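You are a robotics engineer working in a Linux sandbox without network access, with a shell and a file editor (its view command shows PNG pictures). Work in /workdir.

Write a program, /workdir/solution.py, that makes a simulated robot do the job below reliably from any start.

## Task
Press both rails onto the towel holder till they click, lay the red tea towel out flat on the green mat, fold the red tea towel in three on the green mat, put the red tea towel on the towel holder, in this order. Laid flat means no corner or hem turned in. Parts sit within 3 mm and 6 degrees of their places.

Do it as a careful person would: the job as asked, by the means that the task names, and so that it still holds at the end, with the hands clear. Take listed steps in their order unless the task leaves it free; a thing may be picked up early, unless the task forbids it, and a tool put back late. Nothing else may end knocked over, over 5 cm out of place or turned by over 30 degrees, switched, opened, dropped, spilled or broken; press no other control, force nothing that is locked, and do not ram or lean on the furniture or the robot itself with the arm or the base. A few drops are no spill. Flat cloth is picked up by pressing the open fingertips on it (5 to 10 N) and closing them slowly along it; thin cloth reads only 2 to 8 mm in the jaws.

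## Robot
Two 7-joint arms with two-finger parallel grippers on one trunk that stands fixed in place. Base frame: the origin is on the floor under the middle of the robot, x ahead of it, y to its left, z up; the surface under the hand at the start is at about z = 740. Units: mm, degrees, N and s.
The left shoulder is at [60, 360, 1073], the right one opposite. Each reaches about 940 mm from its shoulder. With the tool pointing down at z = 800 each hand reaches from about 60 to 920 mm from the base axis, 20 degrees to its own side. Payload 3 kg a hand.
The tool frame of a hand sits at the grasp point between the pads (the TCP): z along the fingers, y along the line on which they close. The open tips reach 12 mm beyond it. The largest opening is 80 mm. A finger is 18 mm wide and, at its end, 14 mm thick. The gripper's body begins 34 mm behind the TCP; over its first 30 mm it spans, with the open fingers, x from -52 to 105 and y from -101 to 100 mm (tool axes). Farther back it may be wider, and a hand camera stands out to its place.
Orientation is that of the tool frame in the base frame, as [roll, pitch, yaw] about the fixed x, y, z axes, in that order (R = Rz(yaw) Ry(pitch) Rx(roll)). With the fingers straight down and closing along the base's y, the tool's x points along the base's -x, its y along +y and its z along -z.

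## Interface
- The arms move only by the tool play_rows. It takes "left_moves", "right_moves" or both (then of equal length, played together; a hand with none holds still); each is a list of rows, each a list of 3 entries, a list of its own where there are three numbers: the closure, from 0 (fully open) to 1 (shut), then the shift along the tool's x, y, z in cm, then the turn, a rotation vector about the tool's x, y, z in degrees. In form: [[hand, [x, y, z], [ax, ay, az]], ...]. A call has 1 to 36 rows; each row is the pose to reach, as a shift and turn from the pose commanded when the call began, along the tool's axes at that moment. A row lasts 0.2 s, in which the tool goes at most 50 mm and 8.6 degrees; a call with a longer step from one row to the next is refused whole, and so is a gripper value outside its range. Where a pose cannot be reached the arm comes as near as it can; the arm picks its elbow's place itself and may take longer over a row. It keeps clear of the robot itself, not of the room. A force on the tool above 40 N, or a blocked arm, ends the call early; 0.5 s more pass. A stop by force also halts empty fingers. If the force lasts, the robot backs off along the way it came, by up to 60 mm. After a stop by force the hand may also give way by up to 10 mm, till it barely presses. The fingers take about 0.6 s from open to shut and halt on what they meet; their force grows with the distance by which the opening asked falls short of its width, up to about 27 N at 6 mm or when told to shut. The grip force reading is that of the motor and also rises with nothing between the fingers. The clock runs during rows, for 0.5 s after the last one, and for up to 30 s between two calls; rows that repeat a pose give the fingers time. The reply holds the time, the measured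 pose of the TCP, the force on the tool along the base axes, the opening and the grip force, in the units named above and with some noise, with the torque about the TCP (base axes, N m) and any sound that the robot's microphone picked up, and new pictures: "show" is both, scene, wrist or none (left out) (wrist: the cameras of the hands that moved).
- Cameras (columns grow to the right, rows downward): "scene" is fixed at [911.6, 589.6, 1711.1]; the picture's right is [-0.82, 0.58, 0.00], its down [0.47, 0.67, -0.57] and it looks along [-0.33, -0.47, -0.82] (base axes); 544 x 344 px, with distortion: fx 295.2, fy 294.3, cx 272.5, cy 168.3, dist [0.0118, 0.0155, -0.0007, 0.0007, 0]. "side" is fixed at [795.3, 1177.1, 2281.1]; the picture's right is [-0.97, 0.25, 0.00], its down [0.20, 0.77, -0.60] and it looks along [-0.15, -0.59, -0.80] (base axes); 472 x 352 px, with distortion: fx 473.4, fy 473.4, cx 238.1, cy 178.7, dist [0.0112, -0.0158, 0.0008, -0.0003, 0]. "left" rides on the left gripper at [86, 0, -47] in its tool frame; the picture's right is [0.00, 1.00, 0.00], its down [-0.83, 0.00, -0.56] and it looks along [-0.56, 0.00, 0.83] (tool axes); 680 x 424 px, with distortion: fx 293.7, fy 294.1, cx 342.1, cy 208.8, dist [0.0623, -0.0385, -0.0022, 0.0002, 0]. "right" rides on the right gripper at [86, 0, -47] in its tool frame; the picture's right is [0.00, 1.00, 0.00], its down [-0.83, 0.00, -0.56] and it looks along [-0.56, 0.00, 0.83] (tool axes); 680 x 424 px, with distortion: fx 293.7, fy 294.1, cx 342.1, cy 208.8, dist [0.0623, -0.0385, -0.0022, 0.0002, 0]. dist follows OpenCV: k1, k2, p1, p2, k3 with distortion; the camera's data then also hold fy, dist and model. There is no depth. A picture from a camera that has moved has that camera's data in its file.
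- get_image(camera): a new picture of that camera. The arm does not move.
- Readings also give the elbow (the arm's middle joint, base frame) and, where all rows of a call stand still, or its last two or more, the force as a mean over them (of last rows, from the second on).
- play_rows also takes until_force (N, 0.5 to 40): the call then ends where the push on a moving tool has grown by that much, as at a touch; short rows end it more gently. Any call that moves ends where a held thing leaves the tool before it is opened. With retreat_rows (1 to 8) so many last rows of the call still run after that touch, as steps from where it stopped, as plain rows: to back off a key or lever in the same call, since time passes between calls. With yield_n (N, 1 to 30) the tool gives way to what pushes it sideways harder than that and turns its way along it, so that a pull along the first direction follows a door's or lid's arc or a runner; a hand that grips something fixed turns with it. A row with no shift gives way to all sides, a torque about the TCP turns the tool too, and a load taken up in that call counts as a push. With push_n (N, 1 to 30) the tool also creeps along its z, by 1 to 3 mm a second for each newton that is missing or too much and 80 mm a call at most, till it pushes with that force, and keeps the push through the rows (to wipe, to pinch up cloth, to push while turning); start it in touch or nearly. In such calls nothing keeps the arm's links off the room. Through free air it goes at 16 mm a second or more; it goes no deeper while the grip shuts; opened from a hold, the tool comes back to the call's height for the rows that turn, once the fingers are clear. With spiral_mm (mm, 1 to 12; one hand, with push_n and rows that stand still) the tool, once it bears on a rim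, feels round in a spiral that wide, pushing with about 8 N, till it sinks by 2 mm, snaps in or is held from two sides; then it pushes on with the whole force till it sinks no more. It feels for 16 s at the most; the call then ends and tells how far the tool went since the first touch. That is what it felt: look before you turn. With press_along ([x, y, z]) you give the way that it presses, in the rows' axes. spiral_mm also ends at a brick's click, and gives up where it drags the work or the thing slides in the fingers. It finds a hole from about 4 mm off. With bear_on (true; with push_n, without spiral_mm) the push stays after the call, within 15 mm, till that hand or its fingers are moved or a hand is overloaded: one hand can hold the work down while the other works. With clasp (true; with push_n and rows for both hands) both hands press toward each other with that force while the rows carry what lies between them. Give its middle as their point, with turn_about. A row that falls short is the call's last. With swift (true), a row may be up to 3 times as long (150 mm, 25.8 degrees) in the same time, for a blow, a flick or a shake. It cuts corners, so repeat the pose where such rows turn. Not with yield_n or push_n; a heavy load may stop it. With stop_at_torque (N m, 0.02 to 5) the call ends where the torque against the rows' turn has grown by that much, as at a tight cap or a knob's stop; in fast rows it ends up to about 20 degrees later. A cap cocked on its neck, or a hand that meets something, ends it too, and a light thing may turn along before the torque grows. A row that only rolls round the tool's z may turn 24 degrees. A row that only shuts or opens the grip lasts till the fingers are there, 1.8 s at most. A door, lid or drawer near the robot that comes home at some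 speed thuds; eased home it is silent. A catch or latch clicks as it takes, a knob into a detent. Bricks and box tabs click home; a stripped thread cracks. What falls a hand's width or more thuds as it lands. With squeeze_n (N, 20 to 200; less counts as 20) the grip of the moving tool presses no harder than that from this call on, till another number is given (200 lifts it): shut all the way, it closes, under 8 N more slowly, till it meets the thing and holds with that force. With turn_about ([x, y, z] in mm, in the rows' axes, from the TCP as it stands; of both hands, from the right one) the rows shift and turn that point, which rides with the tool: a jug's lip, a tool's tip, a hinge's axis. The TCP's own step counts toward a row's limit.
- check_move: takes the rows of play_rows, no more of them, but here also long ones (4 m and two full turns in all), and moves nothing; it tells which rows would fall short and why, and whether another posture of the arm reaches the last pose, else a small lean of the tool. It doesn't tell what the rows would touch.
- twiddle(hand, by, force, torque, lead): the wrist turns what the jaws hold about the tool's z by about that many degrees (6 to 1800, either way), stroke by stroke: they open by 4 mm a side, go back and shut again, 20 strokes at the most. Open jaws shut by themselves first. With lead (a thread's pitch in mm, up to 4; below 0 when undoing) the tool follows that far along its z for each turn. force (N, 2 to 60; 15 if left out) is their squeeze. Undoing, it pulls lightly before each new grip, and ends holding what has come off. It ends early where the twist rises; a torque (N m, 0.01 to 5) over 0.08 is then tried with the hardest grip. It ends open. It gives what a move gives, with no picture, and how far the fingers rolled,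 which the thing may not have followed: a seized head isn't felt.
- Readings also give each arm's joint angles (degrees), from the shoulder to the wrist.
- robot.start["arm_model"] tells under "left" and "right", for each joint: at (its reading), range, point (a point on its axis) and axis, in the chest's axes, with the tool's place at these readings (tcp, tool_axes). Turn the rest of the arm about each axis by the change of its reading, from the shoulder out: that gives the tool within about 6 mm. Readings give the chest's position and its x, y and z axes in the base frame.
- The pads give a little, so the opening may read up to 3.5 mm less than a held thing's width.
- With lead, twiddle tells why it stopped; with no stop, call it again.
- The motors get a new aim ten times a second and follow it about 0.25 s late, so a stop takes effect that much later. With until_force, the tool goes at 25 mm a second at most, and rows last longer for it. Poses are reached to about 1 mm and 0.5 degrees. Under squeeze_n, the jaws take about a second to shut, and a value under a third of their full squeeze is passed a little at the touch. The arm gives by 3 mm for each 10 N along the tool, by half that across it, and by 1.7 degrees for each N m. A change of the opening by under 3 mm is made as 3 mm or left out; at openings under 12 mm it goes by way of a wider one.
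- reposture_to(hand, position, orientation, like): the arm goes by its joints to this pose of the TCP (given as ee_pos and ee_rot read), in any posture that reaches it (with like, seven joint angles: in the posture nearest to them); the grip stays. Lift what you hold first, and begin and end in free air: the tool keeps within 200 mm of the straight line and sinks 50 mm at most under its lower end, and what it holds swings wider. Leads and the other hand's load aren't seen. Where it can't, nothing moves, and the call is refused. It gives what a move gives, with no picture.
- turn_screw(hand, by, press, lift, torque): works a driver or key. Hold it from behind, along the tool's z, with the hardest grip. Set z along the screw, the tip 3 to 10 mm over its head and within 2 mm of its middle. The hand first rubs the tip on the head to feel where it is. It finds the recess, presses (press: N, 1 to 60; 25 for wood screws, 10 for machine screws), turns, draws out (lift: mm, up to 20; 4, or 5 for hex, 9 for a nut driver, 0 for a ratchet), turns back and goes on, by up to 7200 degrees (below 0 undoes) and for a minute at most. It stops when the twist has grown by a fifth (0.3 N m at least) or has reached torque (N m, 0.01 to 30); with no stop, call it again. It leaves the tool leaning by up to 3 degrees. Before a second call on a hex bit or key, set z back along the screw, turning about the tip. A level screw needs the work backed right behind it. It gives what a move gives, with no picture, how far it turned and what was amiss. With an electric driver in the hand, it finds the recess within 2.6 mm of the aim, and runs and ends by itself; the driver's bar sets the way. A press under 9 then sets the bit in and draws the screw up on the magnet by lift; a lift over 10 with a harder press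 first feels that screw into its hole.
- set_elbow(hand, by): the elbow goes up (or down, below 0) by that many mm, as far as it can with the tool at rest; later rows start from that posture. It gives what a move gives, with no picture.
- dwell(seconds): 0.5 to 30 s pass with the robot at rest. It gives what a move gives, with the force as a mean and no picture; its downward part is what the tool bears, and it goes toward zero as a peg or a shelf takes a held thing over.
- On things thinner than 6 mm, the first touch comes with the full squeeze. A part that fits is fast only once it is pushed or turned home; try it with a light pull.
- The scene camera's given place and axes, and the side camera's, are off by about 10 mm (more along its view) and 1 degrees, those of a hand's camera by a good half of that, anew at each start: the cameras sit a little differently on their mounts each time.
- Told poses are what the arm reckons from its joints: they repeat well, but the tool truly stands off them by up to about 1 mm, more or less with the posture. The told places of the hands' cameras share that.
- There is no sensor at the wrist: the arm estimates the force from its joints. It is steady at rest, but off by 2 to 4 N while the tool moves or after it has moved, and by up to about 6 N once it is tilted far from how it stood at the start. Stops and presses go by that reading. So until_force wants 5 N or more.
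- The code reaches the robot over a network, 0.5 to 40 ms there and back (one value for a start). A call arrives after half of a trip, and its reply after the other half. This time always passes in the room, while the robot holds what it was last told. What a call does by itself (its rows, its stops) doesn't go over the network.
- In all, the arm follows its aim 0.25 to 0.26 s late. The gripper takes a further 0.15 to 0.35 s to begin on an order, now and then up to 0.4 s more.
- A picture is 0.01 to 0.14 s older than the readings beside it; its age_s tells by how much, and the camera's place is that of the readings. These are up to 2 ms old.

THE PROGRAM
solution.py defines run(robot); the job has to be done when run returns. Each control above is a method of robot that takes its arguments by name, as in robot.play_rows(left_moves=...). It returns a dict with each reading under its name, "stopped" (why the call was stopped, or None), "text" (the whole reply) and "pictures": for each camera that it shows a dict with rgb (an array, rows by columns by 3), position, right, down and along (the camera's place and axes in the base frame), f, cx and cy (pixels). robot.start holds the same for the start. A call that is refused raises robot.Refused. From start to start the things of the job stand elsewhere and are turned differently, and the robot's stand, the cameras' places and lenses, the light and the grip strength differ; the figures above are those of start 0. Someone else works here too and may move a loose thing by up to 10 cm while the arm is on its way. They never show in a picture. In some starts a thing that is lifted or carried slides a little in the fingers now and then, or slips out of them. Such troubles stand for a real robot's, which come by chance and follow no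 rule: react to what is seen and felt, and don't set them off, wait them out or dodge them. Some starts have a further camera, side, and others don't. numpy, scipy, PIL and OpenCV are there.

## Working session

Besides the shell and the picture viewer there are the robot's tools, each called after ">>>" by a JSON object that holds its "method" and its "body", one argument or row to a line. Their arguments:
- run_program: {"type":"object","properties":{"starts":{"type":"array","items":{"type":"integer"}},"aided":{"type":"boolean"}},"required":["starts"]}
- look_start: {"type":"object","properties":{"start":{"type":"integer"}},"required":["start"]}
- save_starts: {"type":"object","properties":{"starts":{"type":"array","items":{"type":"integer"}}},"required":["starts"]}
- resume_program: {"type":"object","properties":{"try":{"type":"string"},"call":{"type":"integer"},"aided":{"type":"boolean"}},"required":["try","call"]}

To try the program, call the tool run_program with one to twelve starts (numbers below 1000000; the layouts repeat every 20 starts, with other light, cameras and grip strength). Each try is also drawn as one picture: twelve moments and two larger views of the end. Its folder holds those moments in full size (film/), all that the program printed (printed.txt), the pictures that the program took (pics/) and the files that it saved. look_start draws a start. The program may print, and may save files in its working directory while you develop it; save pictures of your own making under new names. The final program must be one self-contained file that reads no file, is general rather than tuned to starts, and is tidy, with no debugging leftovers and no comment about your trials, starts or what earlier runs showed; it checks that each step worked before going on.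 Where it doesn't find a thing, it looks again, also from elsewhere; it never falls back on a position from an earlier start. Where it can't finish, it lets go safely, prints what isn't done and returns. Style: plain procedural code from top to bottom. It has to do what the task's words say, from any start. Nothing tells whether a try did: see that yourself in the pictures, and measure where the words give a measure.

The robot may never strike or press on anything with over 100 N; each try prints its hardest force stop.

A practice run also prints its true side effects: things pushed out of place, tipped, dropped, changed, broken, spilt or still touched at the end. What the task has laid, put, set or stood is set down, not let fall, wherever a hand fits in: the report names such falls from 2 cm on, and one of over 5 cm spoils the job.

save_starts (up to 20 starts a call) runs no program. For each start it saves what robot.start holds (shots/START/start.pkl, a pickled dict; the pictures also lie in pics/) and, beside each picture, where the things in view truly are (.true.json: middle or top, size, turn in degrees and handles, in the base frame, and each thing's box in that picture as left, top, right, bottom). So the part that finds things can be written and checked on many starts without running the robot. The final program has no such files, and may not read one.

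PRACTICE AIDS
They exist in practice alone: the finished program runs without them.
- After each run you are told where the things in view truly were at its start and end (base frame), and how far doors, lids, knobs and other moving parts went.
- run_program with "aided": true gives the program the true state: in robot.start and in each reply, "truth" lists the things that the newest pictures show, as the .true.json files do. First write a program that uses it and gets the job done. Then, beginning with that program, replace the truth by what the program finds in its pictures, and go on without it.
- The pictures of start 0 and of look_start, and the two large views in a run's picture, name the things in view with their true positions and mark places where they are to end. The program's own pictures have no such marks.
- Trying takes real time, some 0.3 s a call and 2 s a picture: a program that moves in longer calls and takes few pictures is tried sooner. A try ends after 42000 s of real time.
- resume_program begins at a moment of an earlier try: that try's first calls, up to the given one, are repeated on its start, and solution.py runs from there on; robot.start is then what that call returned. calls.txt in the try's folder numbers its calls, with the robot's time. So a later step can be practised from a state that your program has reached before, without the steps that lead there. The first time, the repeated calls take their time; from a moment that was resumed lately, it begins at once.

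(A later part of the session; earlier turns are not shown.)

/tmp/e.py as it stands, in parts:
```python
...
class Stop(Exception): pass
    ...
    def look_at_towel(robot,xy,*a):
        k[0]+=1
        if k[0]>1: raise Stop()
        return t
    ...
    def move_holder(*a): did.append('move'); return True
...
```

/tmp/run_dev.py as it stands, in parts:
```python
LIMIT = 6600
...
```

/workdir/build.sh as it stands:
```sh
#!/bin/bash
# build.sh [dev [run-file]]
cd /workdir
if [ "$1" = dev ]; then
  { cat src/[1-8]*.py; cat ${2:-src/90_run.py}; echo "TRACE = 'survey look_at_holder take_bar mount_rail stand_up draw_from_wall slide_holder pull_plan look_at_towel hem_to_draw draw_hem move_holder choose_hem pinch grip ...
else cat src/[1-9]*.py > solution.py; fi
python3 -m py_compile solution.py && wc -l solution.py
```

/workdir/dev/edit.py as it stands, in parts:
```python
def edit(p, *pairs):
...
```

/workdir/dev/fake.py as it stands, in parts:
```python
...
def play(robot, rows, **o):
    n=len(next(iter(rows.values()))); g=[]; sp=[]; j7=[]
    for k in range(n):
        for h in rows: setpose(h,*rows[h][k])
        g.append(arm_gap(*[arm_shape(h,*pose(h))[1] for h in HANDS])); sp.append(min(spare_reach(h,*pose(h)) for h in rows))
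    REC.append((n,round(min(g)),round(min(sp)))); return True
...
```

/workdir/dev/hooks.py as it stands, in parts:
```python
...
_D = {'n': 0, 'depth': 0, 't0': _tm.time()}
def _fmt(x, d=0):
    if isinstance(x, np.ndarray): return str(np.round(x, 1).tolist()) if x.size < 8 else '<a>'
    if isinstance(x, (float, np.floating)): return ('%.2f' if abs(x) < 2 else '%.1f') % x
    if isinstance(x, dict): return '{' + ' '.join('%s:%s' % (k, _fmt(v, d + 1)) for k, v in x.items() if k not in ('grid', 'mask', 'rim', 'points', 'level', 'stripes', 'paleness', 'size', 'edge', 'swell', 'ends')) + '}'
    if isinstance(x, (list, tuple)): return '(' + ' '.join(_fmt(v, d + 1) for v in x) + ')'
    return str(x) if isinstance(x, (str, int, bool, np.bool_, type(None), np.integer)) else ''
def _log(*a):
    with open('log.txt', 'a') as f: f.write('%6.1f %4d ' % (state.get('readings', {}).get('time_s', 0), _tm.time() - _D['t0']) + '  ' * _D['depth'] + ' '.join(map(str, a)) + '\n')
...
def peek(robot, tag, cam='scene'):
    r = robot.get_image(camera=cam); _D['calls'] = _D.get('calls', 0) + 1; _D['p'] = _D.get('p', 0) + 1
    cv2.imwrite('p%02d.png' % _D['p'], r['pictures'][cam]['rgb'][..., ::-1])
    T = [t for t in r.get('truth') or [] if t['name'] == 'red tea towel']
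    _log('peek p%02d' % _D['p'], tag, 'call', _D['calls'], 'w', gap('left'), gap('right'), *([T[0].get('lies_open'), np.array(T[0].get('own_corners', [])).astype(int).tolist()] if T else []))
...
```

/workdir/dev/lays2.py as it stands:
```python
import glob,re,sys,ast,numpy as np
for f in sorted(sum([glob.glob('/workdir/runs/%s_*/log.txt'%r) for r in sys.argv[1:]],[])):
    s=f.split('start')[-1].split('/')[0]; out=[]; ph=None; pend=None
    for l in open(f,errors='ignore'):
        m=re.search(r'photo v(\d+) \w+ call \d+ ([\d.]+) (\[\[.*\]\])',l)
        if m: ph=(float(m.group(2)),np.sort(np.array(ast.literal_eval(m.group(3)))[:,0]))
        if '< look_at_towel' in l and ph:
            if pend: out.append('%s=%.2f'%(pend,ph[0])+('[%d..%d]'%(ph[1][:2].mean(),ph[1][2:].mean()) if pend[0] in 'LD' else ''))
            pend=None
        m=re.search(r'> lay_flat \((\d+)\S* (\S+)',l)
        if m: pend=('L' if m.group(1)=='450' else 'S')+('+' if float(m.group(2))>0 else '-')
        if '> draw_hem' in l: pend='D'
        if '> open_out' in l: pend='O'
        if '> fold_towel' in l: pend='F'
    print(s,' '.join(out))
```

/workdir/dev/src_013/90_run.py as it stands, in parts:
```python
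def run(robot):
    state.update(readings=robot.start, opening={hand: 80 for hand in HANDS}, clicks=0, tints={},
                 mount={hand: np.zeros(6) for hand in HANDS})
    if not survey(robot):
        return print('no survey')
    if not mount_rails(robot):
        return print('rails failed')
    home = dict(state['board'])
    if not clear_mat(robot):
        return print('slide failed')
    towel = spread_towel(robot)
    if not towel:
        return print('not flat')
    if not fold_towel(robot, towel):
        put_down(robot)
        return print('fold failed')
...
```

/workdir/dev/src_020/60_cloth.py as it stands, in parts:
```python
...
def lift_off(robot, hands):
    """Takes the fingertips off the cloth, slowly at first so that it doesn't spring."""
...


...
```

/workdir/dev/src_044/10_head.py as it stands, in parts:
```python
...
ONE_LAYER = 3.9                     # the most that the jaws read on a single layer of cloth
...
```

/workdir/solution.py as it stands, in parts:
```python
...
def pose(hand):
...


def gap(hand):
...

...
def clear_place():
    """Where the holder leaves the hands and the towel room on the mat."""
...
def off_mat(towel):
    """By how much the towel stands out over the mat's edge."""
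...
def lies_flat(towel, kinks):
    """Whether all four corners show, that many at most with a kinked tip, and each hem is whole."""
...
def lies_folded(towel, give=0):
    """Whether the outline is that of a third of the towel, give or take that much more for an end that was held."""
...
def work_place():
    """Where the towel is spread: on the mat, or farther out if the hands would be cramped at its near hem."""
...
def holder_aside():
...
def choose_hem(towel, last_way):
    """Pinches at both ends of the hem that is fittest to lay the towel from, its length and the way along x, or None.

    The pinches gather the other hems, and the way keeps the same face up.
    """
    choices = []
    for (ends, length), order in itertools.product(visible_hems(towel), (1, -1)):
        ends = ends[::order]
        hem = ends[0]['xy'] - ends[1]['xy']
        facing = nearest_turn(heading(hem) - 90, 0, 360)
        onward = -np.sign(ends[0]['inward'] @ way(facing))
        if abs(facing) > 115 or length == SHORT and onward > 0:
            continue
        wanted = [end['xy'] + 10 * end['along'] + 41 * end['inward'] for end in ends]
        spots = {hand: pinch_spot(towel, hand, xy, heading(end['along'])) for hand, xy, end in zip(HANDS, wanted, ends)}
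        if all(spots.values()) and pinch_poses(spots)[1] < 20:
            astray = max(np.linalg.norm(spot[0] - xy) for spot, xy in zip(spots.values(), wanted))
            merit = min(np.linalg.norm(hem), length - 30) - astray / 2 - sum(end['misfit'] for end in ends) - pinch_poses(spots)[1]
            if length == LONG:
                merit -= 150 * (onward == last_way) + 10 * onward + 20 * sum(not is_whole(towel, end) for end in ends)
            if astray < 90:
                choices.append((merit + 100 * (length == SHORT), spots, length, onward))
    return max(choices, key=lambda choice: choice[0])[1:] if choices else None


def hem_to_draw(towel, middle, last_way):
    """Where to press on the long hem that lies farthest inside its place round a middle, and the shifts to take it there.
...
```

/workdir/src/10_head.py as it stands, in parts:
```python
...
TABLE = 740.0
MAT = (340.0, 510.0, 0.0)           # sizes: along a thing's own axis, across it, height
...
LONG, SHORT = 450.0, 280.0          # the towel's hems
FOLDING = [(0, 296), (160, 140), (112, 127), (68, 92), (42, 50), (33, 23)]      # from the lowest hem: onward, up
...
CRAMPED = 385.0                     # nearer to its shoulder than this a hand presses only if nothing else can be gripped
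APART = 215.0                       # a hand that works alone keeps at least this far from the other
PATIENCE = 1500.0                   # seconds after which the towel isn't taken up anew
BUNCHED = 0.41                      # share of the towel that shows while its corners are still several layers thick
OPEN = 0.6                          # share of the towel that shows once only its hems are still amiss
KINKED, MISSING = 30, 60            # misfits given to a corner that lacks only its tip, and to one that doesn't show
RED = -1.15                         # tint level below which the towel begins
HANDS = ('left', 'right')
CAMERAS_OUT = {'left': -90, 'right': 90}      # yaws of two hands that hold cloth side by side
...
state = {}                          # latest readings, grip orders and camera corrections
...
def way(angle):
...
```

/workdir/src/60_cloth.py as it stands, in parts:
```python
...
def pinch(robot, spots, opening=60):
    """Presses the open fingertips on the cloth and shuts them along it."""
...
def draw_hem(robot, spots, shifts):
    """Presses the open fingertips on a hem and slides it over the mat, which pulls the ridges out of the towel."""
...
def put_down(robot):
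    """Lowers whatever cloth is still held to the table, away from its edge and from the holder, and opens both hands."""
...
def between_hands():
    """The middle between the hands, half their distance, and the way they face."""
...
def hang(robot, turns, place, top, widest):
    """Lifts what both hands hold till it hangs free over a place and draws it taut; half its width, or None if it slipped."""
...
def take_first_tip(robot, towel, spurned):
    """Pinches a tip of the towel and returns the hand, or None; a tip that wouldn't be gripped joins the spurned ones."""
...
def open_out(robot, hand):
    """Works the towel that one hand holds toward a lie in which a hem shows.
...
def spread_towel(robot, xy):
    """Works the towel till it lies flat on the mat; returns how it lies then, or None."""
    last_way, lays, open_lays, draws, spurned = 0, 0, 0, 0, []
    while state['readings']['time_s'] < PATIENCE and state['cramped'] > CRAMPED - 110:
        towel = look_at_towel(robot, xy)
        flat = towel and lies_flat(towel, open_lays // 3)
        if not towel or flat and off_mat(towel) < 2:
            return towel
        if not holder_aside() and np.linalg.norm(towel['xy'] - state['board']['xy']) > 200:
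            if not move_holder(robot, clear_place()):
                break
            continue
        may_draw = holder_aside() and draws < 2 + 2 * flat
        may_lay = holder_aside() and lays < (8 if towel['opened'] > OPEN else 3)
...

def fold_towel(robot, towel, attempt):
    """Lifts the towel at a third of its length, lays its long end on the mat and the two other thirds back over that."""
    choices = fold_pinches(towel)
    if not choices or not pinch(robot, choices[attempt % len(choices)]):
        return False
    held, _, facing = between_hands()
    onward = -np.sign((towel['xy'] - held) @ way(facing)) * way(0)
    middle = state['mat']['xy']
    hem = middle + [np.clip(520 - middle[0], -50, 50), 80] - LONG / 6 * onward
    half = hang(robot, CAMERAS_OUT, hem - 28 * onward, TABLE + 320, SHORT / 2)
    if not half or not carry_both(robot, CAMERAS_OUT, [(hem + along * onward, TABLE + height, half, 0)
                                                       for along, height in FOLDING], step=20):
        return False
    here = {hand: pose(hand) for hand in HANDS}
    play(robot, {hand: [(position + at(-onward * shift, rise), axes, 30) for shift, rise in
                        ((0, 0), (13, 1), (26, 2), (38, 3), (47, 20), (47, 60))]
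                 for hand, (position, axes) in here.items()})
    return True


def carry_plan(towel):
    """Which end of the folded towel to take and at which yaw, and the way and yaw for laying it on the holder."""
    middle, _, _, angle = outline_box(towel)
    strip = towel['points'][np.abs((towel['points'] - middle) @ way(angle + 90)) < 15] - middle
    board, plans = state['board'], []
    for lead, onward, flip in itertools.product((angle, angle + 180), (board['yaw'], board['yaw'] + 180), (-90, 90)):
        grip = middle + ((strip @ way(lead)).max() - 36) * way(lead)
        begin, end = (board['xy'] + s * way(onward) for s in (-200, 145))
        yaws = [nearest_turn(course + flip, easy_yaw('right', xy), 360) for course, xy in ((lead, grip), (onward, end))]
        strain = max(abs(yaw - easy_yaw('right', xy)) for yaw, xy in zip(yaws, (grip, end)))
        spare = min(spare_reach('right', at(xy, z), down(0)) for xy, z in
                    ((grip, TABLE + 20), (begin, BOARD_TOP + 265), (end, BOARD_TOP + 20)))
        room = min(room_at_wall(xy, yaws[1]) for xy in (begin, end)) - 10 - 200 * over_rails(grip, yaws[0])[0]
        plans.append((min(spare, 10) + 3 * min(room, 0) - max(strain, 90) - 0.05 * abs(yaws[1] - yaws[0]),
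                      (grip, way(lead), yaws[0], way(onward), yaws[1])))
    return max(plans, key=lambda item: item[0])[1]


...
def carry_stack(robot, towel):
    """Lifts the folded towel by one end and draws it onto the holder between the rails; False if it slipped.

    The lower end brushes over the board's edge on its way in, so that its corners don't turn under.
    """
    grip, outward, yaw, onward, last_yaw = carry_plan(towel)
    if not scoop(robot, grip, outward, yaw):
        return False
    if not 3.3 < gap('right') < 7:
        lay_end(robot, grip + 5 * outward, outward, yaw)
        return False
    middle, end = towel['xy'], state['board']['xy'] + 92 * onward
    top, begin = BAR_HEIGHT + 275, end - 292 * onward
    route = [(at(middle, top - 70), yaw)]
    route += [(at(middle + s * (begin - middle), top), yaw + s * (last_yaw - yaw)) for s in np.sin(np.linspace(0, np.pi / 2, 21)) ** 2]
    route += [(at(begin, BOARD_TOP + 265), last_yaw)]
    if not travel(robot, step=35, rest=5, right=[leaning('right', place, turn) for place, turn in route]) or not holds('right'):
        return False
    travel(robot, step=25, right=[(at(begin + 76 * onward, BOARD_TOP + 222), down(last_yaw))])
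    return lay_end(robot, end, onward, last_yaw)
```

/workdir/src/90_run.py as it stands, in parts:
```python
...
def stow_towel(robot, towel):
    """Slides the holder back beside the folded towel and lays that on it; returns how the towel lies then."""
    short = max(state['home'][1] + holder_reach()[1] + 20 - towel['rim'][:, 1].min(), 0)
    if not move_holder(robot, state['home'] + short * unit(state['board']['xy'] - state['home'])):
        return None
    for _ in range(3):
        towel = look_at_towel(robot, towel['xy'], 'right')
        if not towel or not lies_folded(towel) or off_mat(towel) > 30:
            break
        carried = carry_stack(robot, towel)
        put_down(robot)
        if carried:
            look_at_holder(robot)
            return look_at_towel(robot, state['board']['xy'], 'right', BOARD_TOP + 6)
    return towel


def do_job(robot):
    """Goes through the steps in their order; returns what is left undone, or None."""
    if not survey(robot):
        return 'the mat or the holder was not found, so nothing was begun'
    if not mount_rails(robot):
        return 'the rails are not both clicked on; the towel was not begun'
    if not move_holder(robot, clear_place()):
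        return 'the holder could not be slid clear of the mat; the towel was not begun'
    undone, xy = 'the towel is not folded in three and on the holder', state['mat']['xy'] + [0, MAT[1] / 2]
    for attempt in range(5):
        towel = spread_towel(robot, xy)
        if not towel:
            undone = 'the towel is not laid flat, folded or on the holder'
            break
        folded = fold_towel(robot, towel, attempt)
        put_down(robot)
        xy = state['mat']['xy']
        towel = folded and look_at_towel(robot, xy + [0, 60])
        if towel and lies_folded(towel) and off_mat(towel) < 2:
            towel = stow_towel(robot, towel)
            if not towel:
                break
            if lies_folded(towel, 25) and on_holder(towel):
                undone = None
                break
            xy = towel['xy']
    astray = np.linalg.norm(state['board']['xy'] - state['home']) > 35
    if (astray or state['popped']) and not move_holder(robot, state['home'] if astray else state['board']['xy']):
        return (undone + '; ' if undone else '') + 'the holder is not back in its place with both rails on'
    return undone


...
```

```bash
cd /workdir; python3 - <<'E'
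exec(open('dev/edit.py').read())
edit('60_cloth.py',
 ("(strip @ way(lead)).max() - 36)", "(strip @ way(lead)).max() - 31)"),
 ("if not 3.3 < gap('right') < 7:", "if gap('right') < ONE_LAYER:"),
 ("state['board']['xy'] + 92 * onward", "state['board']['xy'] + 96 * onward"),
 ("BOARD_TOP + 222", "BOARD_TOP + 226"),
 ("lies_flat(towel, open_lays // 3)", "lies_flat(towel, open_lays // 6)"),
 ("def fold_towel(robot, towel, attempt):", "def fold_towel(robot, towel, failures):"),
 ("choices[attempt % len(choices)]", "choices[failures % len(choices)]"))
edit('10_head.py',
 ("RED = -1.15 ", "ONE_LAYER = 3.3                     # the jaws read less than this on a pinch of a single layer\nRED = -1.15 "),
 ("PATIENCE = 1500.0", "PATIENCE = 1800.0"))
edit('90_run.py',
 ("not lies_folded(towel) or off_mat(towel) > 30", "not lies_folded(towel, 25) or off_mat(towel) > 30"),
 ("    undone, xy = 'the towel is not folded in three and on the holder', state['mat']['xy'] + [0, MAT[1] / 2]\n    for attempt in range(5):",
  "    undone, xy, failures = 'the towel is not folded in three and on the holder', state['mat']['xy'] + [0, MAT[1] / 2], 0\n    for _ in range(6):"),
 ("        folded = fold_towel(robot, towel, attempt)\n", "        kinked = not lies_flat(towel, 0)\n        folded = fold_towel(robot, towel, failures)\n        failures += not folded\n"),
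 ("                undone = None\n", "                undone = 'the tip of a corner stayed turned in when the towel was laid out' if kinked else None\n"))
E
cat > dev/exp_lay.py <<'E'

# ======== landing experiment
_rng = np.random.default_rng(); _D.update(exp=0, P=None); K_LAYS = 8
def _pick():
    _D['P'] = {k: int(_rng.choice(v)) for k, v in dict(b=(16, 30), f=(25, 60), h=(19, 23), t=(0, 35), u=(0, 1), d=(41, 52)).items()}
_pick()
_lay_flat = lay_flat
def lay_flat(robot, length, onward, y):
    if length != LONG: return _lay_flat(robot, length, onward, y)
    P = _D['P']; b, f, h, t, u, d = (P[k] for k in 'bfhtud')
    _log('LAY', P, onward)
    end = np.array([work_place()[0] + onward * SHORT / 2, y])
    half = hang(robot, CAMERAS_OUT, end + [onward * (b - f - 245 - t), 0], TABLE + 280, LONG / 2 - 8)
    places = [(end + [onward * along, 0], TABLE + up, half, 0) for along, up in ((b - f, d + 18), (4 - f, 26), (-f, 19), (8 - f, h), (0, h))]
    ok = bool(half) and carry_both(robot, CAMERAS_OUT, places[:1], step=35) and carry_both(robot, CAMERAS_OUT, places[1:], step=12)
    if ok and u:
        here = {hand: pose(hand) for hand in HANDS}
        steps = [(0, 19 - h, 0)] * 4 + [(28 * s, 19 - h, 56 * s) for s in (0.25, 0.5, 0.75, 1)] + [(28 + 14 * s, 19 - h, 56) for s in (0.33, 0.67, 1, 1)]
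        play(robot, {hand: [(position + [onward * shift, 0, up], axes, width) for shift, up, width in steps] for hand, (position, axes) in here.items()}, push_n=6)
        lift_off(robot, HANDS)
    _log('LAID', ok); _D['exp'] += 1; _pick()
def spread_towel(robot, xy):
    last_way, lays, open_lays, draws, spurned = 0, 0, 0, 0, []
    while state['readings']['time_s'] < PATIENCE and state['cramped'] > CRAMPED - 110:
        towel = look_at_towel(robot, xy)
        testing = _D['exp'] < K_LAYS and _tm.time() - _D['t0'] < LIMIT - 3000
        really = towel and lies_flat(towel, 0)
        if towel: _log('STATE', bool(really), '%.2f' % towel['opened'])
        flat = really and not testing
        if not towel or flat and off_mat(towel) < 2:
            return towel
        if not holder_aside() and np.linalg.norm(towel['xy'] - state['board']['xy']) > 200:
            if not move_holder(robot, clear_place()):
                break
            continue
        may_draw = holder_aside() and (draws < 1 and not really if testing else draws < 2 + 2 * flat)
        may_lay = holder_aside() and lays < (12 if towel['opened'] > OPEN else 4)
        drawing = may_draw and hem_to_draw(towel, state['mat']['xy'] if flat else work_place(), last_way)
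        hem = may_lay and not drawing and choose_hem(towel, last_way)
        xy = towel['xy']
        if drawing:
            draw_hem(robot, *drawing)
            draws += 1
        elif hem:
            spots, length, onward = hem
            lays, draws = lays + 1, 0
            if pinch(robot, spots, 56):
                y = work_place()[1] if length == LONG and towel['opened'] > OPEN else max(work_place()[1], 0)
                lay_flat(robot, length, onward, y)
                last_way, xy = onward * (length == LONG), np.array([work_place()[0] + 20, y + 20])
        else:
            last_way, lays, draws = 0, 0, 0
            hand = take_first_tip(robot, towel, spurned)
            if hand:
                open_out(robot, hand)
                xy = np.array([work_place()[0] + 20, 50])
        put_down(robot)
    return None
_cb = carry_both
def carry_both(robot, turns, places, **o):
    folding = len(places) == len(FOLDING) and o.get('step') == 20
    if folding: peek(robot, 'hung %s' % _fmt(between_hands()))
    r = _cb(robot, turns, places, **o)
    if folding: peek(robot, 'folded %s' % _fmt(between_hands()))
    return r
E
{ echo "LIMIT = 10000"; echo "CLOSE = False"; cat src/90_run.py; } > /tmp/run_dev.py; ./build.sh dev /tmp/run_dev.py; cat dev/exp_lay.py >> solution.py
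python3 - <<'E'
s=open('/workdir/solution.py').read()
a="+ 41 * end['inward'] for end in ends]"; assert s.count(a)==1
open('/workdir/solution.py','w').write(s.replace(a,"+ (_D['P']['d'] if length == LONG else 41) * end['inward'] for end in ends]"))
E
python3 -m py_compile solution.py; cat /tmp/e.py | head -50; cat dev/fake.py | head -40
```

```text
1665 solution.py
exec(open('/workdir/dev/fake.py').read())
import traceback
cases=[]
for f in sorted(glob.glob('/workdir/runs/055*/log.txt')):
    ph=None
    for l in open(f):
        m=re.search(r'photo v(\d+) \w+ call \d+ ([\d.]+)',l)
        if m: ph=(int(m.group(1)),float(m.group(2)))
        if '< look_at_towel' in l: cases.append((f.split('/')[-2],)+ph)
print(len(cases))
class Stop(Exception): pass
for run,n,o in cases[4::20]:
    v=V(run,n); t=spot_towel(v)
    if t is None: continue
    fake_start(t['xy']); state['readings']['time_s']=0; k=[0]; did=[]
    def look_at_towel(robot,xy,*a):
        k[0]+=1
        if k[0]>1: raise Stop()
        return t
    def look(robot,hand,xy,yaw,h):
        go_alone(robot,hand,viewpoint(hand,xy,yaw,h)); return v
    def move_holder(*a): did.append('move'); return True
    for nm in ('lay_flat','open_out','draw_hem','hang_and_trail'):
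        if nm+'_0' not in globals(): globals()[nm+'_0']=globals()[nm]
        globals()[nm]=(lambda nm:(lambda *a:(did.append(nm+(str(a[1:3]) if nm=='lay_flat' else a[1] if nm=='hang_and_trail' else '')),globals()[nm+'_0'](*a))[1]))(nm)
    try: spread_towel(None,t['xy']); did.append('returned')
    except Stop: pass
    except Exception: traceback.print_exc()
    print(run[-2:],n,o,did,'gap',min([r[1] for r in REC] or [0]),'spare',min([r[2] for r in REC] or [0]))
exec(open('/workdir/dev/off.py').read())
REC=[]
def setpose(h,p,a,w):
    state['readings'][h+'_ee_pos']=list(p); state['readings'][h+'_ee_rot']=Rotation.from_matrix(a).as_euler('xyz',degrees=True); state['readings'][h+'_width']=max(w,3); state['opening'][h]=w
def play(robot, rows, **o):
    n=len(next(iter(rows.values()))); g=[]; sp=[]; j7=[]
    for k in range(n):
        for h in rows: setpose(h,*rows[h][k])
        g.append(arm_gap(*[arm_shape(h,*pose(h))[1] for h in HANDS])); sp.append(min(spare_reach(h,*pose(h)) for h in rows))
    REC.append((n,round(min(g)),round(min(sp)))); return True
def raise_elbow(*a): pass
def fake_start(xy):
    state['readings']={}; REC.clear(); setpose('left',*viewpoint('left',xy,0,470)); setpose('right',*parked('right'))
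def shifted(t,d):
    t=dict(t)
    for k in ('grid','rim','points','xy'): t[k]=t[k]+d
    return t
def unroll(*a): return False
```

```bash
cd /workdir; head -12 dev/off.py; cat > /tmp/e3.py <<'E'
src=open('/tmp/e.py').read()
head,rest=src.split('\n',1)
exec(head)
import time as _tm
_D={'t0':_tm.time()}; LIMIT=10000
def _log(*a): print('   ',*a)
exec(open('/workdir/dev/exp_lay.py').read())
exec(rest.replace('[4::20]','[7::13]'))
E
timeout 400 python3 /tmp/e3.py 2>&1 | tail -50
```

```text
import pickle, glob, time, sys, os, re
exec(''.join(open(f).read() for f in sorted(glob.glob('/workdir/src/[1-8]*.py'))))
np.set_printoptions(precision=1, suppress=True)
def V(run, n, keep=False):
    d = pickle.load(open(f'/workdir/runs/{run}/v{n:02d}.pkl', 'rb'))
    state['cramped']=CRAMPED
    if not keep: state.update(d['state'])
    v = make_view(d['pic'], d['hand'], *d['pose'], d['gap']); v['truth'] = d['truth']; v['pose'] = d['pose']; return v
def T(v, name): return [x for x in v['truth'] if x['name'] == name]
def grid_of(ims, cols, w=None):
    if w: ims = [cv2.resize(i, (w, int(w * ims[0].shape[0] / ims[0].shape[1])), interpolation=cv2.INTER_AREA) for i in ims]
    while len(ims) % cols: ims.append(ims[0] * 0)
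166
    STATE False 0.91
01 29 0.95 ['draw_hem'] gap 91 spare 29
    STATE False 0.69
03 26 0.74 ['draw_hem'] gap 104 spare 68
    STATE True 0.94
    LAY {'b': 30, 'f': 60, 'h': 19, 't': 0, 'u': 0, 'd': 41} 1.0
    LAID True
04 26 0.98 ['lay_flat(450.0, np.float64(1.0))'] gap 128 spare 41
    STATE False 0.73
05 26 0.78 ['draw_hem'] gap 109 spare 43
    STATE False 0.33
07 25 0.35 ['move'] gap 0 spare 0
    STATE False 0.33
09 41 0.37 ['open_out', 'hang_and_trailleft'] gap 74 spare 30
    STATE True 0.95
    LAY {'b': 16, 'f': 25, 'h': 19, 't': 0, 'u': 0, 'd': 41} 1.0
    LAID True
11 23 0.98 ['lay_flat(450.0, np.float64(1.0))'] gap 105 spare 43
    STATE False 0.62
12 30 0.65 ['draw_hem'] gap 106 spare 53
    STATE False 0.23
15 32 0.26 ['open_out', 'hang_and_trailleft'] gap 41 spare 59
    STATE False 0.69
15 57 0.75 ['draw_hem'] gap 104 spare 51
    STATE False 0.93
16 29 0.98 ['draw_hem'] gap 103 spare 56
    STATE False 0.32
17 24 0.35 ['open_out', 'hang_and_trailleft'] gap 86 spare 30
    STATE False 0.33
18 29 0.33 ['open_out', 'hang_and_trailleft'] gap 109 spare 44
```

>>> {"method": "run_program", "body": {
  "starts": [140,141,142,143,144,147,148,149,150,153,158,159],
  "aided": true
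}}

```text
start 140: the program ran to its end; ended at 682 s after 309 calls; force stops 0; side effects: none; picture: runs/057_start140/film.png
truly, at the start (base frame, mm): towel holder middle [476.0, -335.0, 754.0], turned 130.0 degrees; side rail middle [453.0, -307.0, 778.0], turned 130.0 degrees; side rail middle [499.0, -363.0, 778.0], turned 130.0 degrees; red tea towel middle [442.0, 367.0, 762.0], its own corners [[473.0, 348.0, 741.0], [506.0, 261.0, 742.0], [362.0, 409.0, 741.0], [508.0, 469.0, 742.0]], 21% lying open; green mat top [470.0, -5.0, 740.0], turned -90.0 degrees; towel holder top [476.0, -335.0, 754.0], turned 130.0 degrees
truly, at the end (base frame, mm): towel holder middle [463.0, -329.0, 754.0], turned 138.0 degrees; side rail middle [389.0, -261.0, 778.0], turned 138.0 degrees; side rail middle [537.0, -396.0, 778.0], turned 138.0 degrees; red tea towel middle [468.0, -316.0, 759.0], its own corners [[334.0, -359.0, 778.0], [516.0, -170.0, 759.0], [595.0, -269.0, 755.0], [430.0, -466.0, 755.0]], 33% lying open; green mat top [470.0, -5.0, 740.0], turned -90.0 degrees; towel holder top [463.0, -329.0, 754.0], turned 138.0 degrees
Done: both rails clicked on, the towel folded in three and on the holder.

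start 141: the program ran to its end; ended at 914 s after 402 calls; force stops 0; side effects: none; picture: runs/057_start141/film.png
truly, at the start (base frame, mm): towel holder middle [644.0, -203.0, 754.0], turned -129.0 degrees; side rail middle [621.0, -231.0, 778.0], turned -129.0 degrees; side rail middle [666.0, -175.0, 778.0], turned -129.0 degrees; red tea towel middle [497.0, 426.0, 763.0], its own corners [[532.0, 392.0, 741.0], [559.0, 303.0, 766.0], [416.0, 449.0, 741.0], [535.0, 562.0, 741.0]], 25% lying open; green mat top [620.0, 45.0, 740.0], turned -90.0 degrees; towel holder top [644.0, -203.0, 754.0], turned -129.0 degrees
truly, at the end (base frame, mm): towel holder middle [637.0, -236.0, 754.0], turned -141.0 degrees; side rail middle [559.0, -299.0, 778.0], turned -141.0 degrees; side rail middle [715.0, -174.0, 778.0], turned -141.0 degrees; red tea towel middle [629.0, -238.0, 759.0], its own corners [[612.0, -97.0, 755.0], [752.0, -326.0, 758.0], [666.0, -382.0, 760.0], [494.0, -173.0, 764.0]], 34% lying open; green mat top [620.0, 45.0, 740.0], turned -90.0 degrees; towel holder top [637.0, -236.0, 754.0], turned -141.0 degrees
Done: both rails clicked on, the towel folded in three and on the holder.

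start 142: the program ran to its end; ended at 1026 s after 456 calls; force stops 0; side effects: none; picture: runs/057_start142/film.png
truly, at the start (base frame, mm): towel holder middle [544.0, -363.0, 754.0], turned 1.0 degrees; side rail middle [580.0, -362.0, 778.0], turned 1.0 degrees; side rail middle [508.0, -364.0, 778.0], turned 1.0 degrees; red tea towel middle [531.0, 269.0, 763.0], its own corners [[555.0, 244.0, 741.0], [612.0, 171.0, 765.0], [433.0, 248.0, 741.0], [553.0, 396.0, 741.0]], 23% lying open; green mat top [570.0, -55.0, 740.0], turned -90.0 degrees; towel holder top [544.0, -363.0, 754.0], turned 1.0 degrees
truly, at the end (base frame, mm): towel holder middle [541.0, -360.0, 754.0], turned -1.0 degrees; side rail middle [641.0, -363.0, 778.0], turned -1.0 degrees; side rail middle [441.0, -358.0, 778.0], turned -2.0 degrees; red tea towel middle [535.0, -358.0, 759.0], its own corners [[465.0, -491.0, 769.0], [481.0, -217.0, 756.0], [618.0, -239.0, 755.0], [569.0, -493.0, 774.0]], 34% lying open; green mat top [570.0, -55.0, 740.0], turned -90.0 degrees; towel holder top [541.0, -360.0, 754.0], turned -1.0 degrees
Done: both rails clicked on, the towel folded in three and on the holder.

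start 143: the program ran to its end; ended at 1664 s after 709 calls; force stops 4, the hardest at 64 N; side effects: none; picture: runs/057_start143/film.png
truly, at the start (base frame, mm): towel holder middle [451.0, -245.0, 754.0], turned -96.0 degrees; side rail middle [447.0, -280.0, 778.0], turned -96.0 degrees; side rail middle [455.0, -209.0, 778.0], turned -96.0 degrees; red tea towel middle [370.0, 459.0, 761.0], its own corners [[396.0, 440.0, 741.0], [440.0, 369.0, 763.0], [303.0, 479.0, 786.0], [434.0, 582.0, 741.0]], 22% lying open; green mat top [470.0, 45.0, 740.0], turned -90.0 degrees; towel holder top [451.0, -245.0, 754.0], turned -96.0 degrees
truly, at the end (base frame, mm): towel holder middle [453.0, -236.0, 754.0], turned -101.0 degrees; side rail middle [434.0, -334.0, 778.0], turned -101.0 degrees; side rail middle [472.0, -138.0, 778.0], turned -101.0 degrees; red tea towel middle [459.0, -239.0, 760.0], its own corners [[328.0, -293.0, 765.0], [586.0, -321.0, 755.0], [588.0, -191.0, 755.0], [327.0, -164.0, 768.0]], 34% lying open; green mat top [470.0, 45.0, 740.0], turned -90.0 degrees; towel holder top [453.0, -236.0, 754.0], turned -101.0 degrees
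Done: both rails clicked on, the towel folded in three and on the holder.

start 144: the program ran to its end; ended at 641 s after 275 calls; force stops 0; side effects: none; picture: runs/057_start144/film.png
truly, at the start (base frame, mm): towel holder middle [503.0, -437.0, 754.0], turned 73.0 degrees; side rail middle [514.0, -403.0, 778.0], turned 73.0 degrees; side rail middle [492.0, -471.0, 778.0], turned 73.0 degrees; red tea towel middle [451.0, 271.0, 762.0], its own corners [[490.0, 251.0, 741.0], [549.0, 195.0, 766.0], [346.0, 327.0, 741.0], [422.0, 402.0, 741.0]], 25% lying open; green mat top [470.0, -105.0, 740.0], turned -90.0 degrees; towel holder top [503.0, -437.0, 754.0], turned 73.0 degrees
truly, at the end (base frame, mm): towel holder middle [508.0, -431.0, 754.0], turned 67.0 degrees; side rail middle [547.0, -339.0, 778.0], turned 67.0 degrees; side rail middle [469.0, -523.0, 778.0], turned 67.0 degrees; red tea towel middle [499.0, -434.0, 759.0], its own corners [[574.0, -548.0, 778.0], [372.0, -454.0, 761.0], [415.0, -319.0, 755.0], [661.0, -441.0, 755.0]], 34% lying open; green mat top [470.0, -105.0, 740.0], turned -90.0 degrees; towel holder top [508.0, -431.0, 754.0], turned 67.0 degrees
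Done: both rails clicked on, the towel folded in three and on the holder.

start 147: the program ran to its end; ended at 785 s after 320 calls; force stops 1, the hardest at 48 N; side effects: none; picture: runs/057_start147/film.png
truly, at the start (base frame, mm): towel holder middle [583.0, -304.0, 754.0], turned 60.0 degrees; side rail middle [601.0, -273.0, 778.0], turned 60.0 degrees; side rail middle [565.0, -335.0, 778.0], turned 60.0 degrees; red tea towel middle [558.0, 433.0, 764.0], its own corners [[584.0, 412.0, 741.0], [638.0, 341.0, 762.0], [479.0, 461.0, 772.0], [617.0, 555.0, 743.0]], 20% lying open; green mat top [570.0, 45.0, 740.0], turned -90.0 degrees; towel holder top [583.0, -304.0, 754.0], turned 60.0 degrees
truly, at the end (base frame, mm): towel holder middle [590.0, -298.0, 754.0], turned 56.0 degrees; side rail middle [646.0, -215.0, 778.0], turned 56.0 degrees; side rail middle [533.0, -380.0, 778.0], turned 56.0 degrees; red tea towel middle [571.0, -290.0, 759.0], its own corners [[503.0, -173.0, 755.0], [695.0, -303.0, 761.0], [635.0, -427.0, 762.0], [436.0, -267.0, 760.0]], 31% lying open; green mat top [570.0, 45.0, 740.0], turned -90.0 degrees; towel holder top [590.0, -298.0, 754.0], turned 56.0 degrees
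Done: both rails clicked on, the towel folded in three and on the holder.

start 148: the program ran to its end; ended at 751 s after 326 calls; force stops 0; side effects: th towel on the floor; picture: runs/057_start148/film.png
truly, at the start (base frame, mm): towel holder middle [601.0, -382.0, 754.0], turned 84.0 degrees; side rail middle [605.0, -346.0, 778.0], turned 84.0 degrees; side rail middle [598.0, -418.0, 778.0], turned 84.0 degrees; red tea towel middle [568.0, 256.0, 762.0], its own corners [[596.0, 231.0, 741.0], [625.0, 151.0, 771.0], [448.0, 332.0, 742.0], [634.0, 378.0, 747.0]], 24% lying open; green mat top [620.0, -105.0, 740.0], turned -90.0 degrees; towel holder top [601.0, -382.0, 754.0], turned 84.0 degrees
truly, at the end (base frame, mm): towel holder middle [608.0, -369.0, 754.0], turned 79.0 degrees; side rail middle [628.0, -271.0, 778.0], turned 79.0 degrees; side rail middle [588.0, -467.0, 778.0], turned 79.0 degrees; red tea towel middle [403.0, -88.0, 12.0], its own corners [[398.0, -337.0, 2.0], [405.0, -94.0, 44.0], [408.0, 135.0, 1.0], [361.0, 20.0, 21.0]], 34% lying open; green mat top [620.0, -105.0, 740.0], turned -90.0 degrees; towel holder top [608.0, -369.0, 754.0], turned 79.0 degrees
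Not done: the towel is not laid flat, folded or on the holder.

start 149: the program ran to its end; ended at 658 s after 268 calls; force stops 0; side effects: none; picture: runs/057_start149/film.png
truly, at the start (base frame, mm): towel holder middle [501.0, -381.0, 754.0], turned 109.0 degrees; side rail middle [489.0, -347.0, 778.0], turned 109.0 degrees; side rail middle [512.0, -415.0, 778.0], turned 109.0 degrees; red tea towel middle [413.0, 270.0, 761.0], its own corners [[447.0, 247.0, 741.0], [498.0, 170.0, 763.0], [280.0, 293.0, 743.0], [431.0, 401.0, 741.0]], 25% lying open; green mat top [470.0, -105.0, 740.0], turned -90.0 degrees; towel holder top [501.0, -381.0, 754.0], turned 109.0 degrees
truly, at the end (base frame, mm): towel holder middle [507.0, -383.0, 754.0], turned 113.0 degrees; side rail middle [468.0, -291.0, 778.0], turned 113.0 degrees; side rail middle [546.0, -475.0, 778.0], turned 113.0 degrees; red tea towel middle [502.0, -380.0, 758.0], its own corners [[594.0, -260.0, 763.0], [354.0, -382.0, 759.0], [408.0, -492.0, 755.0], [656.0, -386.0, 755.0]], 33% lying open; green mat top [470.0, -105.0, 740.0], turned -90.0 degrees; towel holder top [507.0, -383.0, 754.0], turned 113.0 degrees
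Done: both rails clicked on, the towel folded in three and on the holder.

start 150: the program ran to its end; ended at 802 s after 353 calls; force stops 0; side effects: none; picture: runs/057_start150/film.png
truly, at the start (base frame, mm): towel holder middle [537.0, -440.0, 754.0], turned -147.0 degrees; side rail middle [507.0, -460.0, 778.0], turned -147.0 degrees; side rail middle [567.0, -421.0, 778.0], turned -147.0 degrees; red tea towel middle [449.0, 265.0, 762.0], its own corners [[494.0, 266.0, 741.0], [554.0, 182.0, 776.0], [328.0, 277.0, 745.0], [466.0, 401.0, 757.0]], 24% lying open; green mat top [520.0, -55.0, 740.0], turned -90.0 degrees; towel holder top [537.0, -440.0, 754.0], turned -147.0 degrees
truly, at the end (base frame, mm): towel holder middle [545.0, -448.0, 754.0], turned -153.0 degrees; side rail middle [456.0, -494.0, 778.0], turned -153.0 degrees; side rail middle [634.0, -403.0, 778.0], turned -153.0 degrees; red tea towel middle [548.0, -461.0, 760.0], its own corners [[492.0, -310.0, 755.0], [645.0, -515.0, 755.0], [561.0, -600.0, 767.0], [437.0, -375.0, 769.0]], 34% lying open; green mat top [520.0, -55.0, 740.0], turned -90.0 degrees; towel holder top [545.0, -448.0, 754.0], turned -153.0 degrees
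Done: both rails clicked on, the towel folded in three and on the holder.

start 153: the program ran to its end; ended at 1376 s after 569 calls; force stops 0; side effects: none; picture: runs/057_start153/film.png
truly, at the start (base frame, mm): towel holder middle [524.0, -316.0, 754.0], turned -15.0 degrees; side rail middle [559.0, -325.0, 778.0], turned -15.0 degrees; side rail middle [489.0, -307.0, 778.0], turned -15.0 degrees; red tea towel middle [456.0, 335.0, 761.0], its own corners [[495.0, 308.0, 742.0], [518.0, 218.0, 765.0], [355.0, 441.0, 742.0], [490.0, 457.0, 742.0]], 27% lying open; green mat top [520.0, -5.0, 740.0], turned -90.0 degrees; towel holder top [524.0, -316.0, 754.0], turned -15.0 degrees
truly, at the end (base frame, mm): towel holder middle [516.0, -329.0, 754.0], turned -9.0 degrees; side rail middle [615.0, -345.0, 778.0], turned -9.0 degrees; side rail middle [417.0, -314.0, 778.0], turned -9.0 degrees; red tea towel middle [508.0, -319.0, 760.0], its own corners [[430.0, -426.0, 769.0], [485.0, -167.0, 771.0], [607.0, -218.0, 763.0], [543.0, -477.0, 761.0]], 35% lying open; green mat top [520.0, -5.0, 740.0], turned -90.0 degrees; towel holder top [516.0, -329.0, 754.0], turned -9.0 degrees
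Done: both rails clicked on, the towel folded in three and on the holder.

start 158: the program ran to its end; ended at 826 s after 384 calls; force stops 0; side effects: none; picture: runs/057_start158/film.png
truly, at the start (base frame, mm): towel holder middle [449.0, -380.0, 754.0], turned -29.0 degrees; side rail middle [481.0, -398.0, 778.0], turned -29.0 degrees; side rail middle [418.0, -363.0, 778.0], turned -29.0 degrees; red tea towel middle [305.0, 309.0, 763.0], its own corners [[337.0, 285.0, 741.0], [379.0, 213.0, 784.0], [225.0, 312.0, 743.0], [327.0, 470.0, 745.0]], 23% lying open; green mat top [420.0, -55.0, 740.0], turned -90.0 degrees; towel holder top [449.0, -380.0, 754.0], turned -29.0 degrees
truly, at the end (base frame, mm): towel holder middle [439.0, -377.0, 754.0], turned -22.0 degrees; side rail middle [532.0, -415.0, 778.0], turned -22.0 degrees; side rail middle [347.0, -339.0, 778.0], turned -22.0 degrees; red tea towel middle [443.0, -370.0, 759.0], its own corners [[426.0, -228.0, 757.0], [398.0, -479.0, 766.0], [422.0, -526.0, 755.0], [553.0, -287.0, 755.0]], 34% lying open; green mat top [420.0, -55.0, 740.0], turned -90.0 degrees; towel holder top [439.0, -377.0, 754.0], turned -22.0 degrees
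Done: both rails clicked on, the towel folded in three and on the holder.

start 159: the program ran to its end; ended at 1856 s after 769 calls; force stops 2, the hardest at 66 N; side effects: none; picture: runs/057_start159/film.png
truly, at the start (base frame, mm): towel holder middle [687.0, -464.0, 754.0], turned -62.0 degrees; side rail middle [703.0, -496.0, 778.0], turned -62.0 degrees; side rail middle [670.0, -432.0, 778.0], turned -62.0 degrees; red tea towel middle [553.0, 327.0, 761.0], its own corners [[588.0, 309.0, 741.0], [636.0, 233.0, 742.0], [432.0, 403.0, 743.0], [603.0, 430.0, 752.0]], 25% lying open; green mat top [570.0, -55.0, 740.0], turned -90.0 degrees; towel holder top [687.0, -464.0, 754.0], turned -62.0 degrees
truly, at the end (base frame, mm): towel holder middle [686.0, -459.0, 754.0], turned -58.0 degrees; side rail middle [739.0, -544.0, 778.0], turned -58.0 degrees; side rail middle [633.0, -375.0, 778.0], turned -58.0 degrees; red tea towel middle [598.0, 83.0, 748.0], its own corners [[677.0, 161.0, 745.0], [511.0, 224.0, 752.0], [627.0, -160.0, 748.0], [525.0, -37.0, 766.0]], 46% lying open; green mat top [570.0, -55.0, 740.0], turned -90.0 degrees; towel holder top [686.0, -459.0, 754.0], turned -58.0 degrees
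Not done: the towel is not laid flat, folded or on the holder.
```

```bash
cd /workdir; cp solution.py dev/solution_057.py; ./build.sh; for s in 140 141 142 143 144 147 148 149 150 153 158 159; do echo $s $(grep -a -E '^ *[0-9]+\.[0-9] +[0-9]+' runs/057_start$s/log.txt | tail -1 | cut -c1-13); done; python3 dev/lays2.py 057; grep -a -n -A40 "> fold_towel" runs/057_start148/log.txt | cut -c1-230 | head -70
```

```text
1588 solution.py
140 680.2 1187 <
141 911.7 1631 <
142 1024.4 1880 <
143 1661.9 3972 <
144 639.5 1198 <
147 783.2 1590 <
148 748.0 1434 <
149 656.4 1217 <
150 801.2 1504 !
153 1374.6 3438 <
158 824.1 1487 <
159 1852.4 4405 <
140 O=0.58 D=0.91[490..721] D=0.99[433..703] D=0.98[453..723] D=0.93[425..696] D=0.96[473..721] D=1.00[427..699] D=0.66[541..721] D=1.00[431..700] D=1.00[322..592] F=0.34
141 O=0.63 D=0.96[522..768] D=0.98[475..743] D=0.82[547..767] D=0.98[472..738] D=0.97[507..772] D=0.95[476..730] D=0.98[474..742] F=0.36 O=0.58 D=0.98[474..735] D=0.98[506..770] F=0.35
142 O=0.53 D=0.98[455..726] D=0.94[432..682] D=1.00[465..726] D=0.98[423..680] D=0.77[522..718] O=0.41 O=0.45 S-=0.59 D=0.96[456..704] D=0.77[429..632] D=0.75[521..712] D=0.73[520..708] D=0.75[431..619] D=0.72[430..615] D=0.70[530..716] D=0.63[554..717] D=0.62[432..596] D=0.97[426..691] F=0.36
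143 O=0.29 O=0.34 O=0.23 O=0.41 O=0.46 S-=0.59 O=0.53 D=0.95[455..717] D=0.94[429..695] D=0.95[459..716] D=0.96[426..685] D=0.74[516..717] D=0.99[428..691] D=0.75[513..717] D=0.99[425..690] D=1.00[324..591] F=0.42 O=0.49 O=0.48 O=0.55 D=0.98[428..678] D=0.99[429..690] D=0.72[534..718] D=0.71[427..612] D=0.98[429..680] D=0.93[428..677] D=0.97[461..722] D=1.00[325..591] F=0.35
144 O=0.45 D=0.92[452..709] D=0.75[431..637] D=0.97[465..721] D=0.66[429..614] D=1.00[446..718] D=0.70[429..616] D=0.99[448..719] D=0.97[427..696] D=1.00[327..599] F=0.36
147 O=0.48 O=0.56 O=0.43 O=0.57 S-=0.86 D=0.99[433..701] D=0.93[456..719] D=0.99[434..702] F=0.34
148 O=0.52 D=0.98[503..773] D=0.95[475..723] O=0.50 D=0.86[559..764] D=0.95[466..719] D=0.98[504..763] D=0.99[473..735] D=0.98[498..761] D=0.98[476..737] D=0.99[501..762]
149 O=0.60 S-=0.85 D=0.98[457..721] D=0.98[432..694] D=0.99[453..723] D=0.99[431..702] D=0.98[454..722] D=0.98[326..598] F=0.34
150 O=0.55 S-=0.92 D=0.93[430..675] D=0.97[463..723] D=0.95[421..679] D=0.75[515..710] D=0.99[430..689] D=0.96[421..674] D=0.75[512..708] D=0.75[433..628] D=0.96[429..680] D=0.94[466..714] D=0.97[462..727] D=0.98[375..644] F=0.34
153 O=0.52 O=0.27 O=0.45 O=0.36 O=0.33 O=0.31 O=0.33 O=0.37 O=0.33 O=0.32 O=0.33 O=0.30 O=0.60 S-=0.81 D=0.97[461..727] D=0.99[430..696] D=0.98[430..692] D=0.68[530..721] D=0.70[430..627] D=0.97[427..689] D=0.99[381..647] F=0.37
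158 O=0.37 O=0.55 S-=0.64 D=0.99[451..722] D=0.75[432..637] D=0.98[456..723] D=0.76[431..638] D=0.98[455..721] D=0.65[431..609] D=1.00[450..720] D=1.00[428..700] D=1.00[274..547] F=0.35
159 O=0.52 S-=0.83 D=0.74[528..724] D=0.98[432..698] D=0.74[523..723] D=0.98[426..693] O=0.61 D=0.97[426..676] D=0.98[430..693] F=0.43 O=0.57 S-=0.83 D=0.95[430..688] O=0.49 O=0.53 S-=0.66 D=0.88[478..725] D=0.98[442..687] D=0.98[470..723] D=0.98[442..702] O=0.42 O=0.42 O=0.40
```

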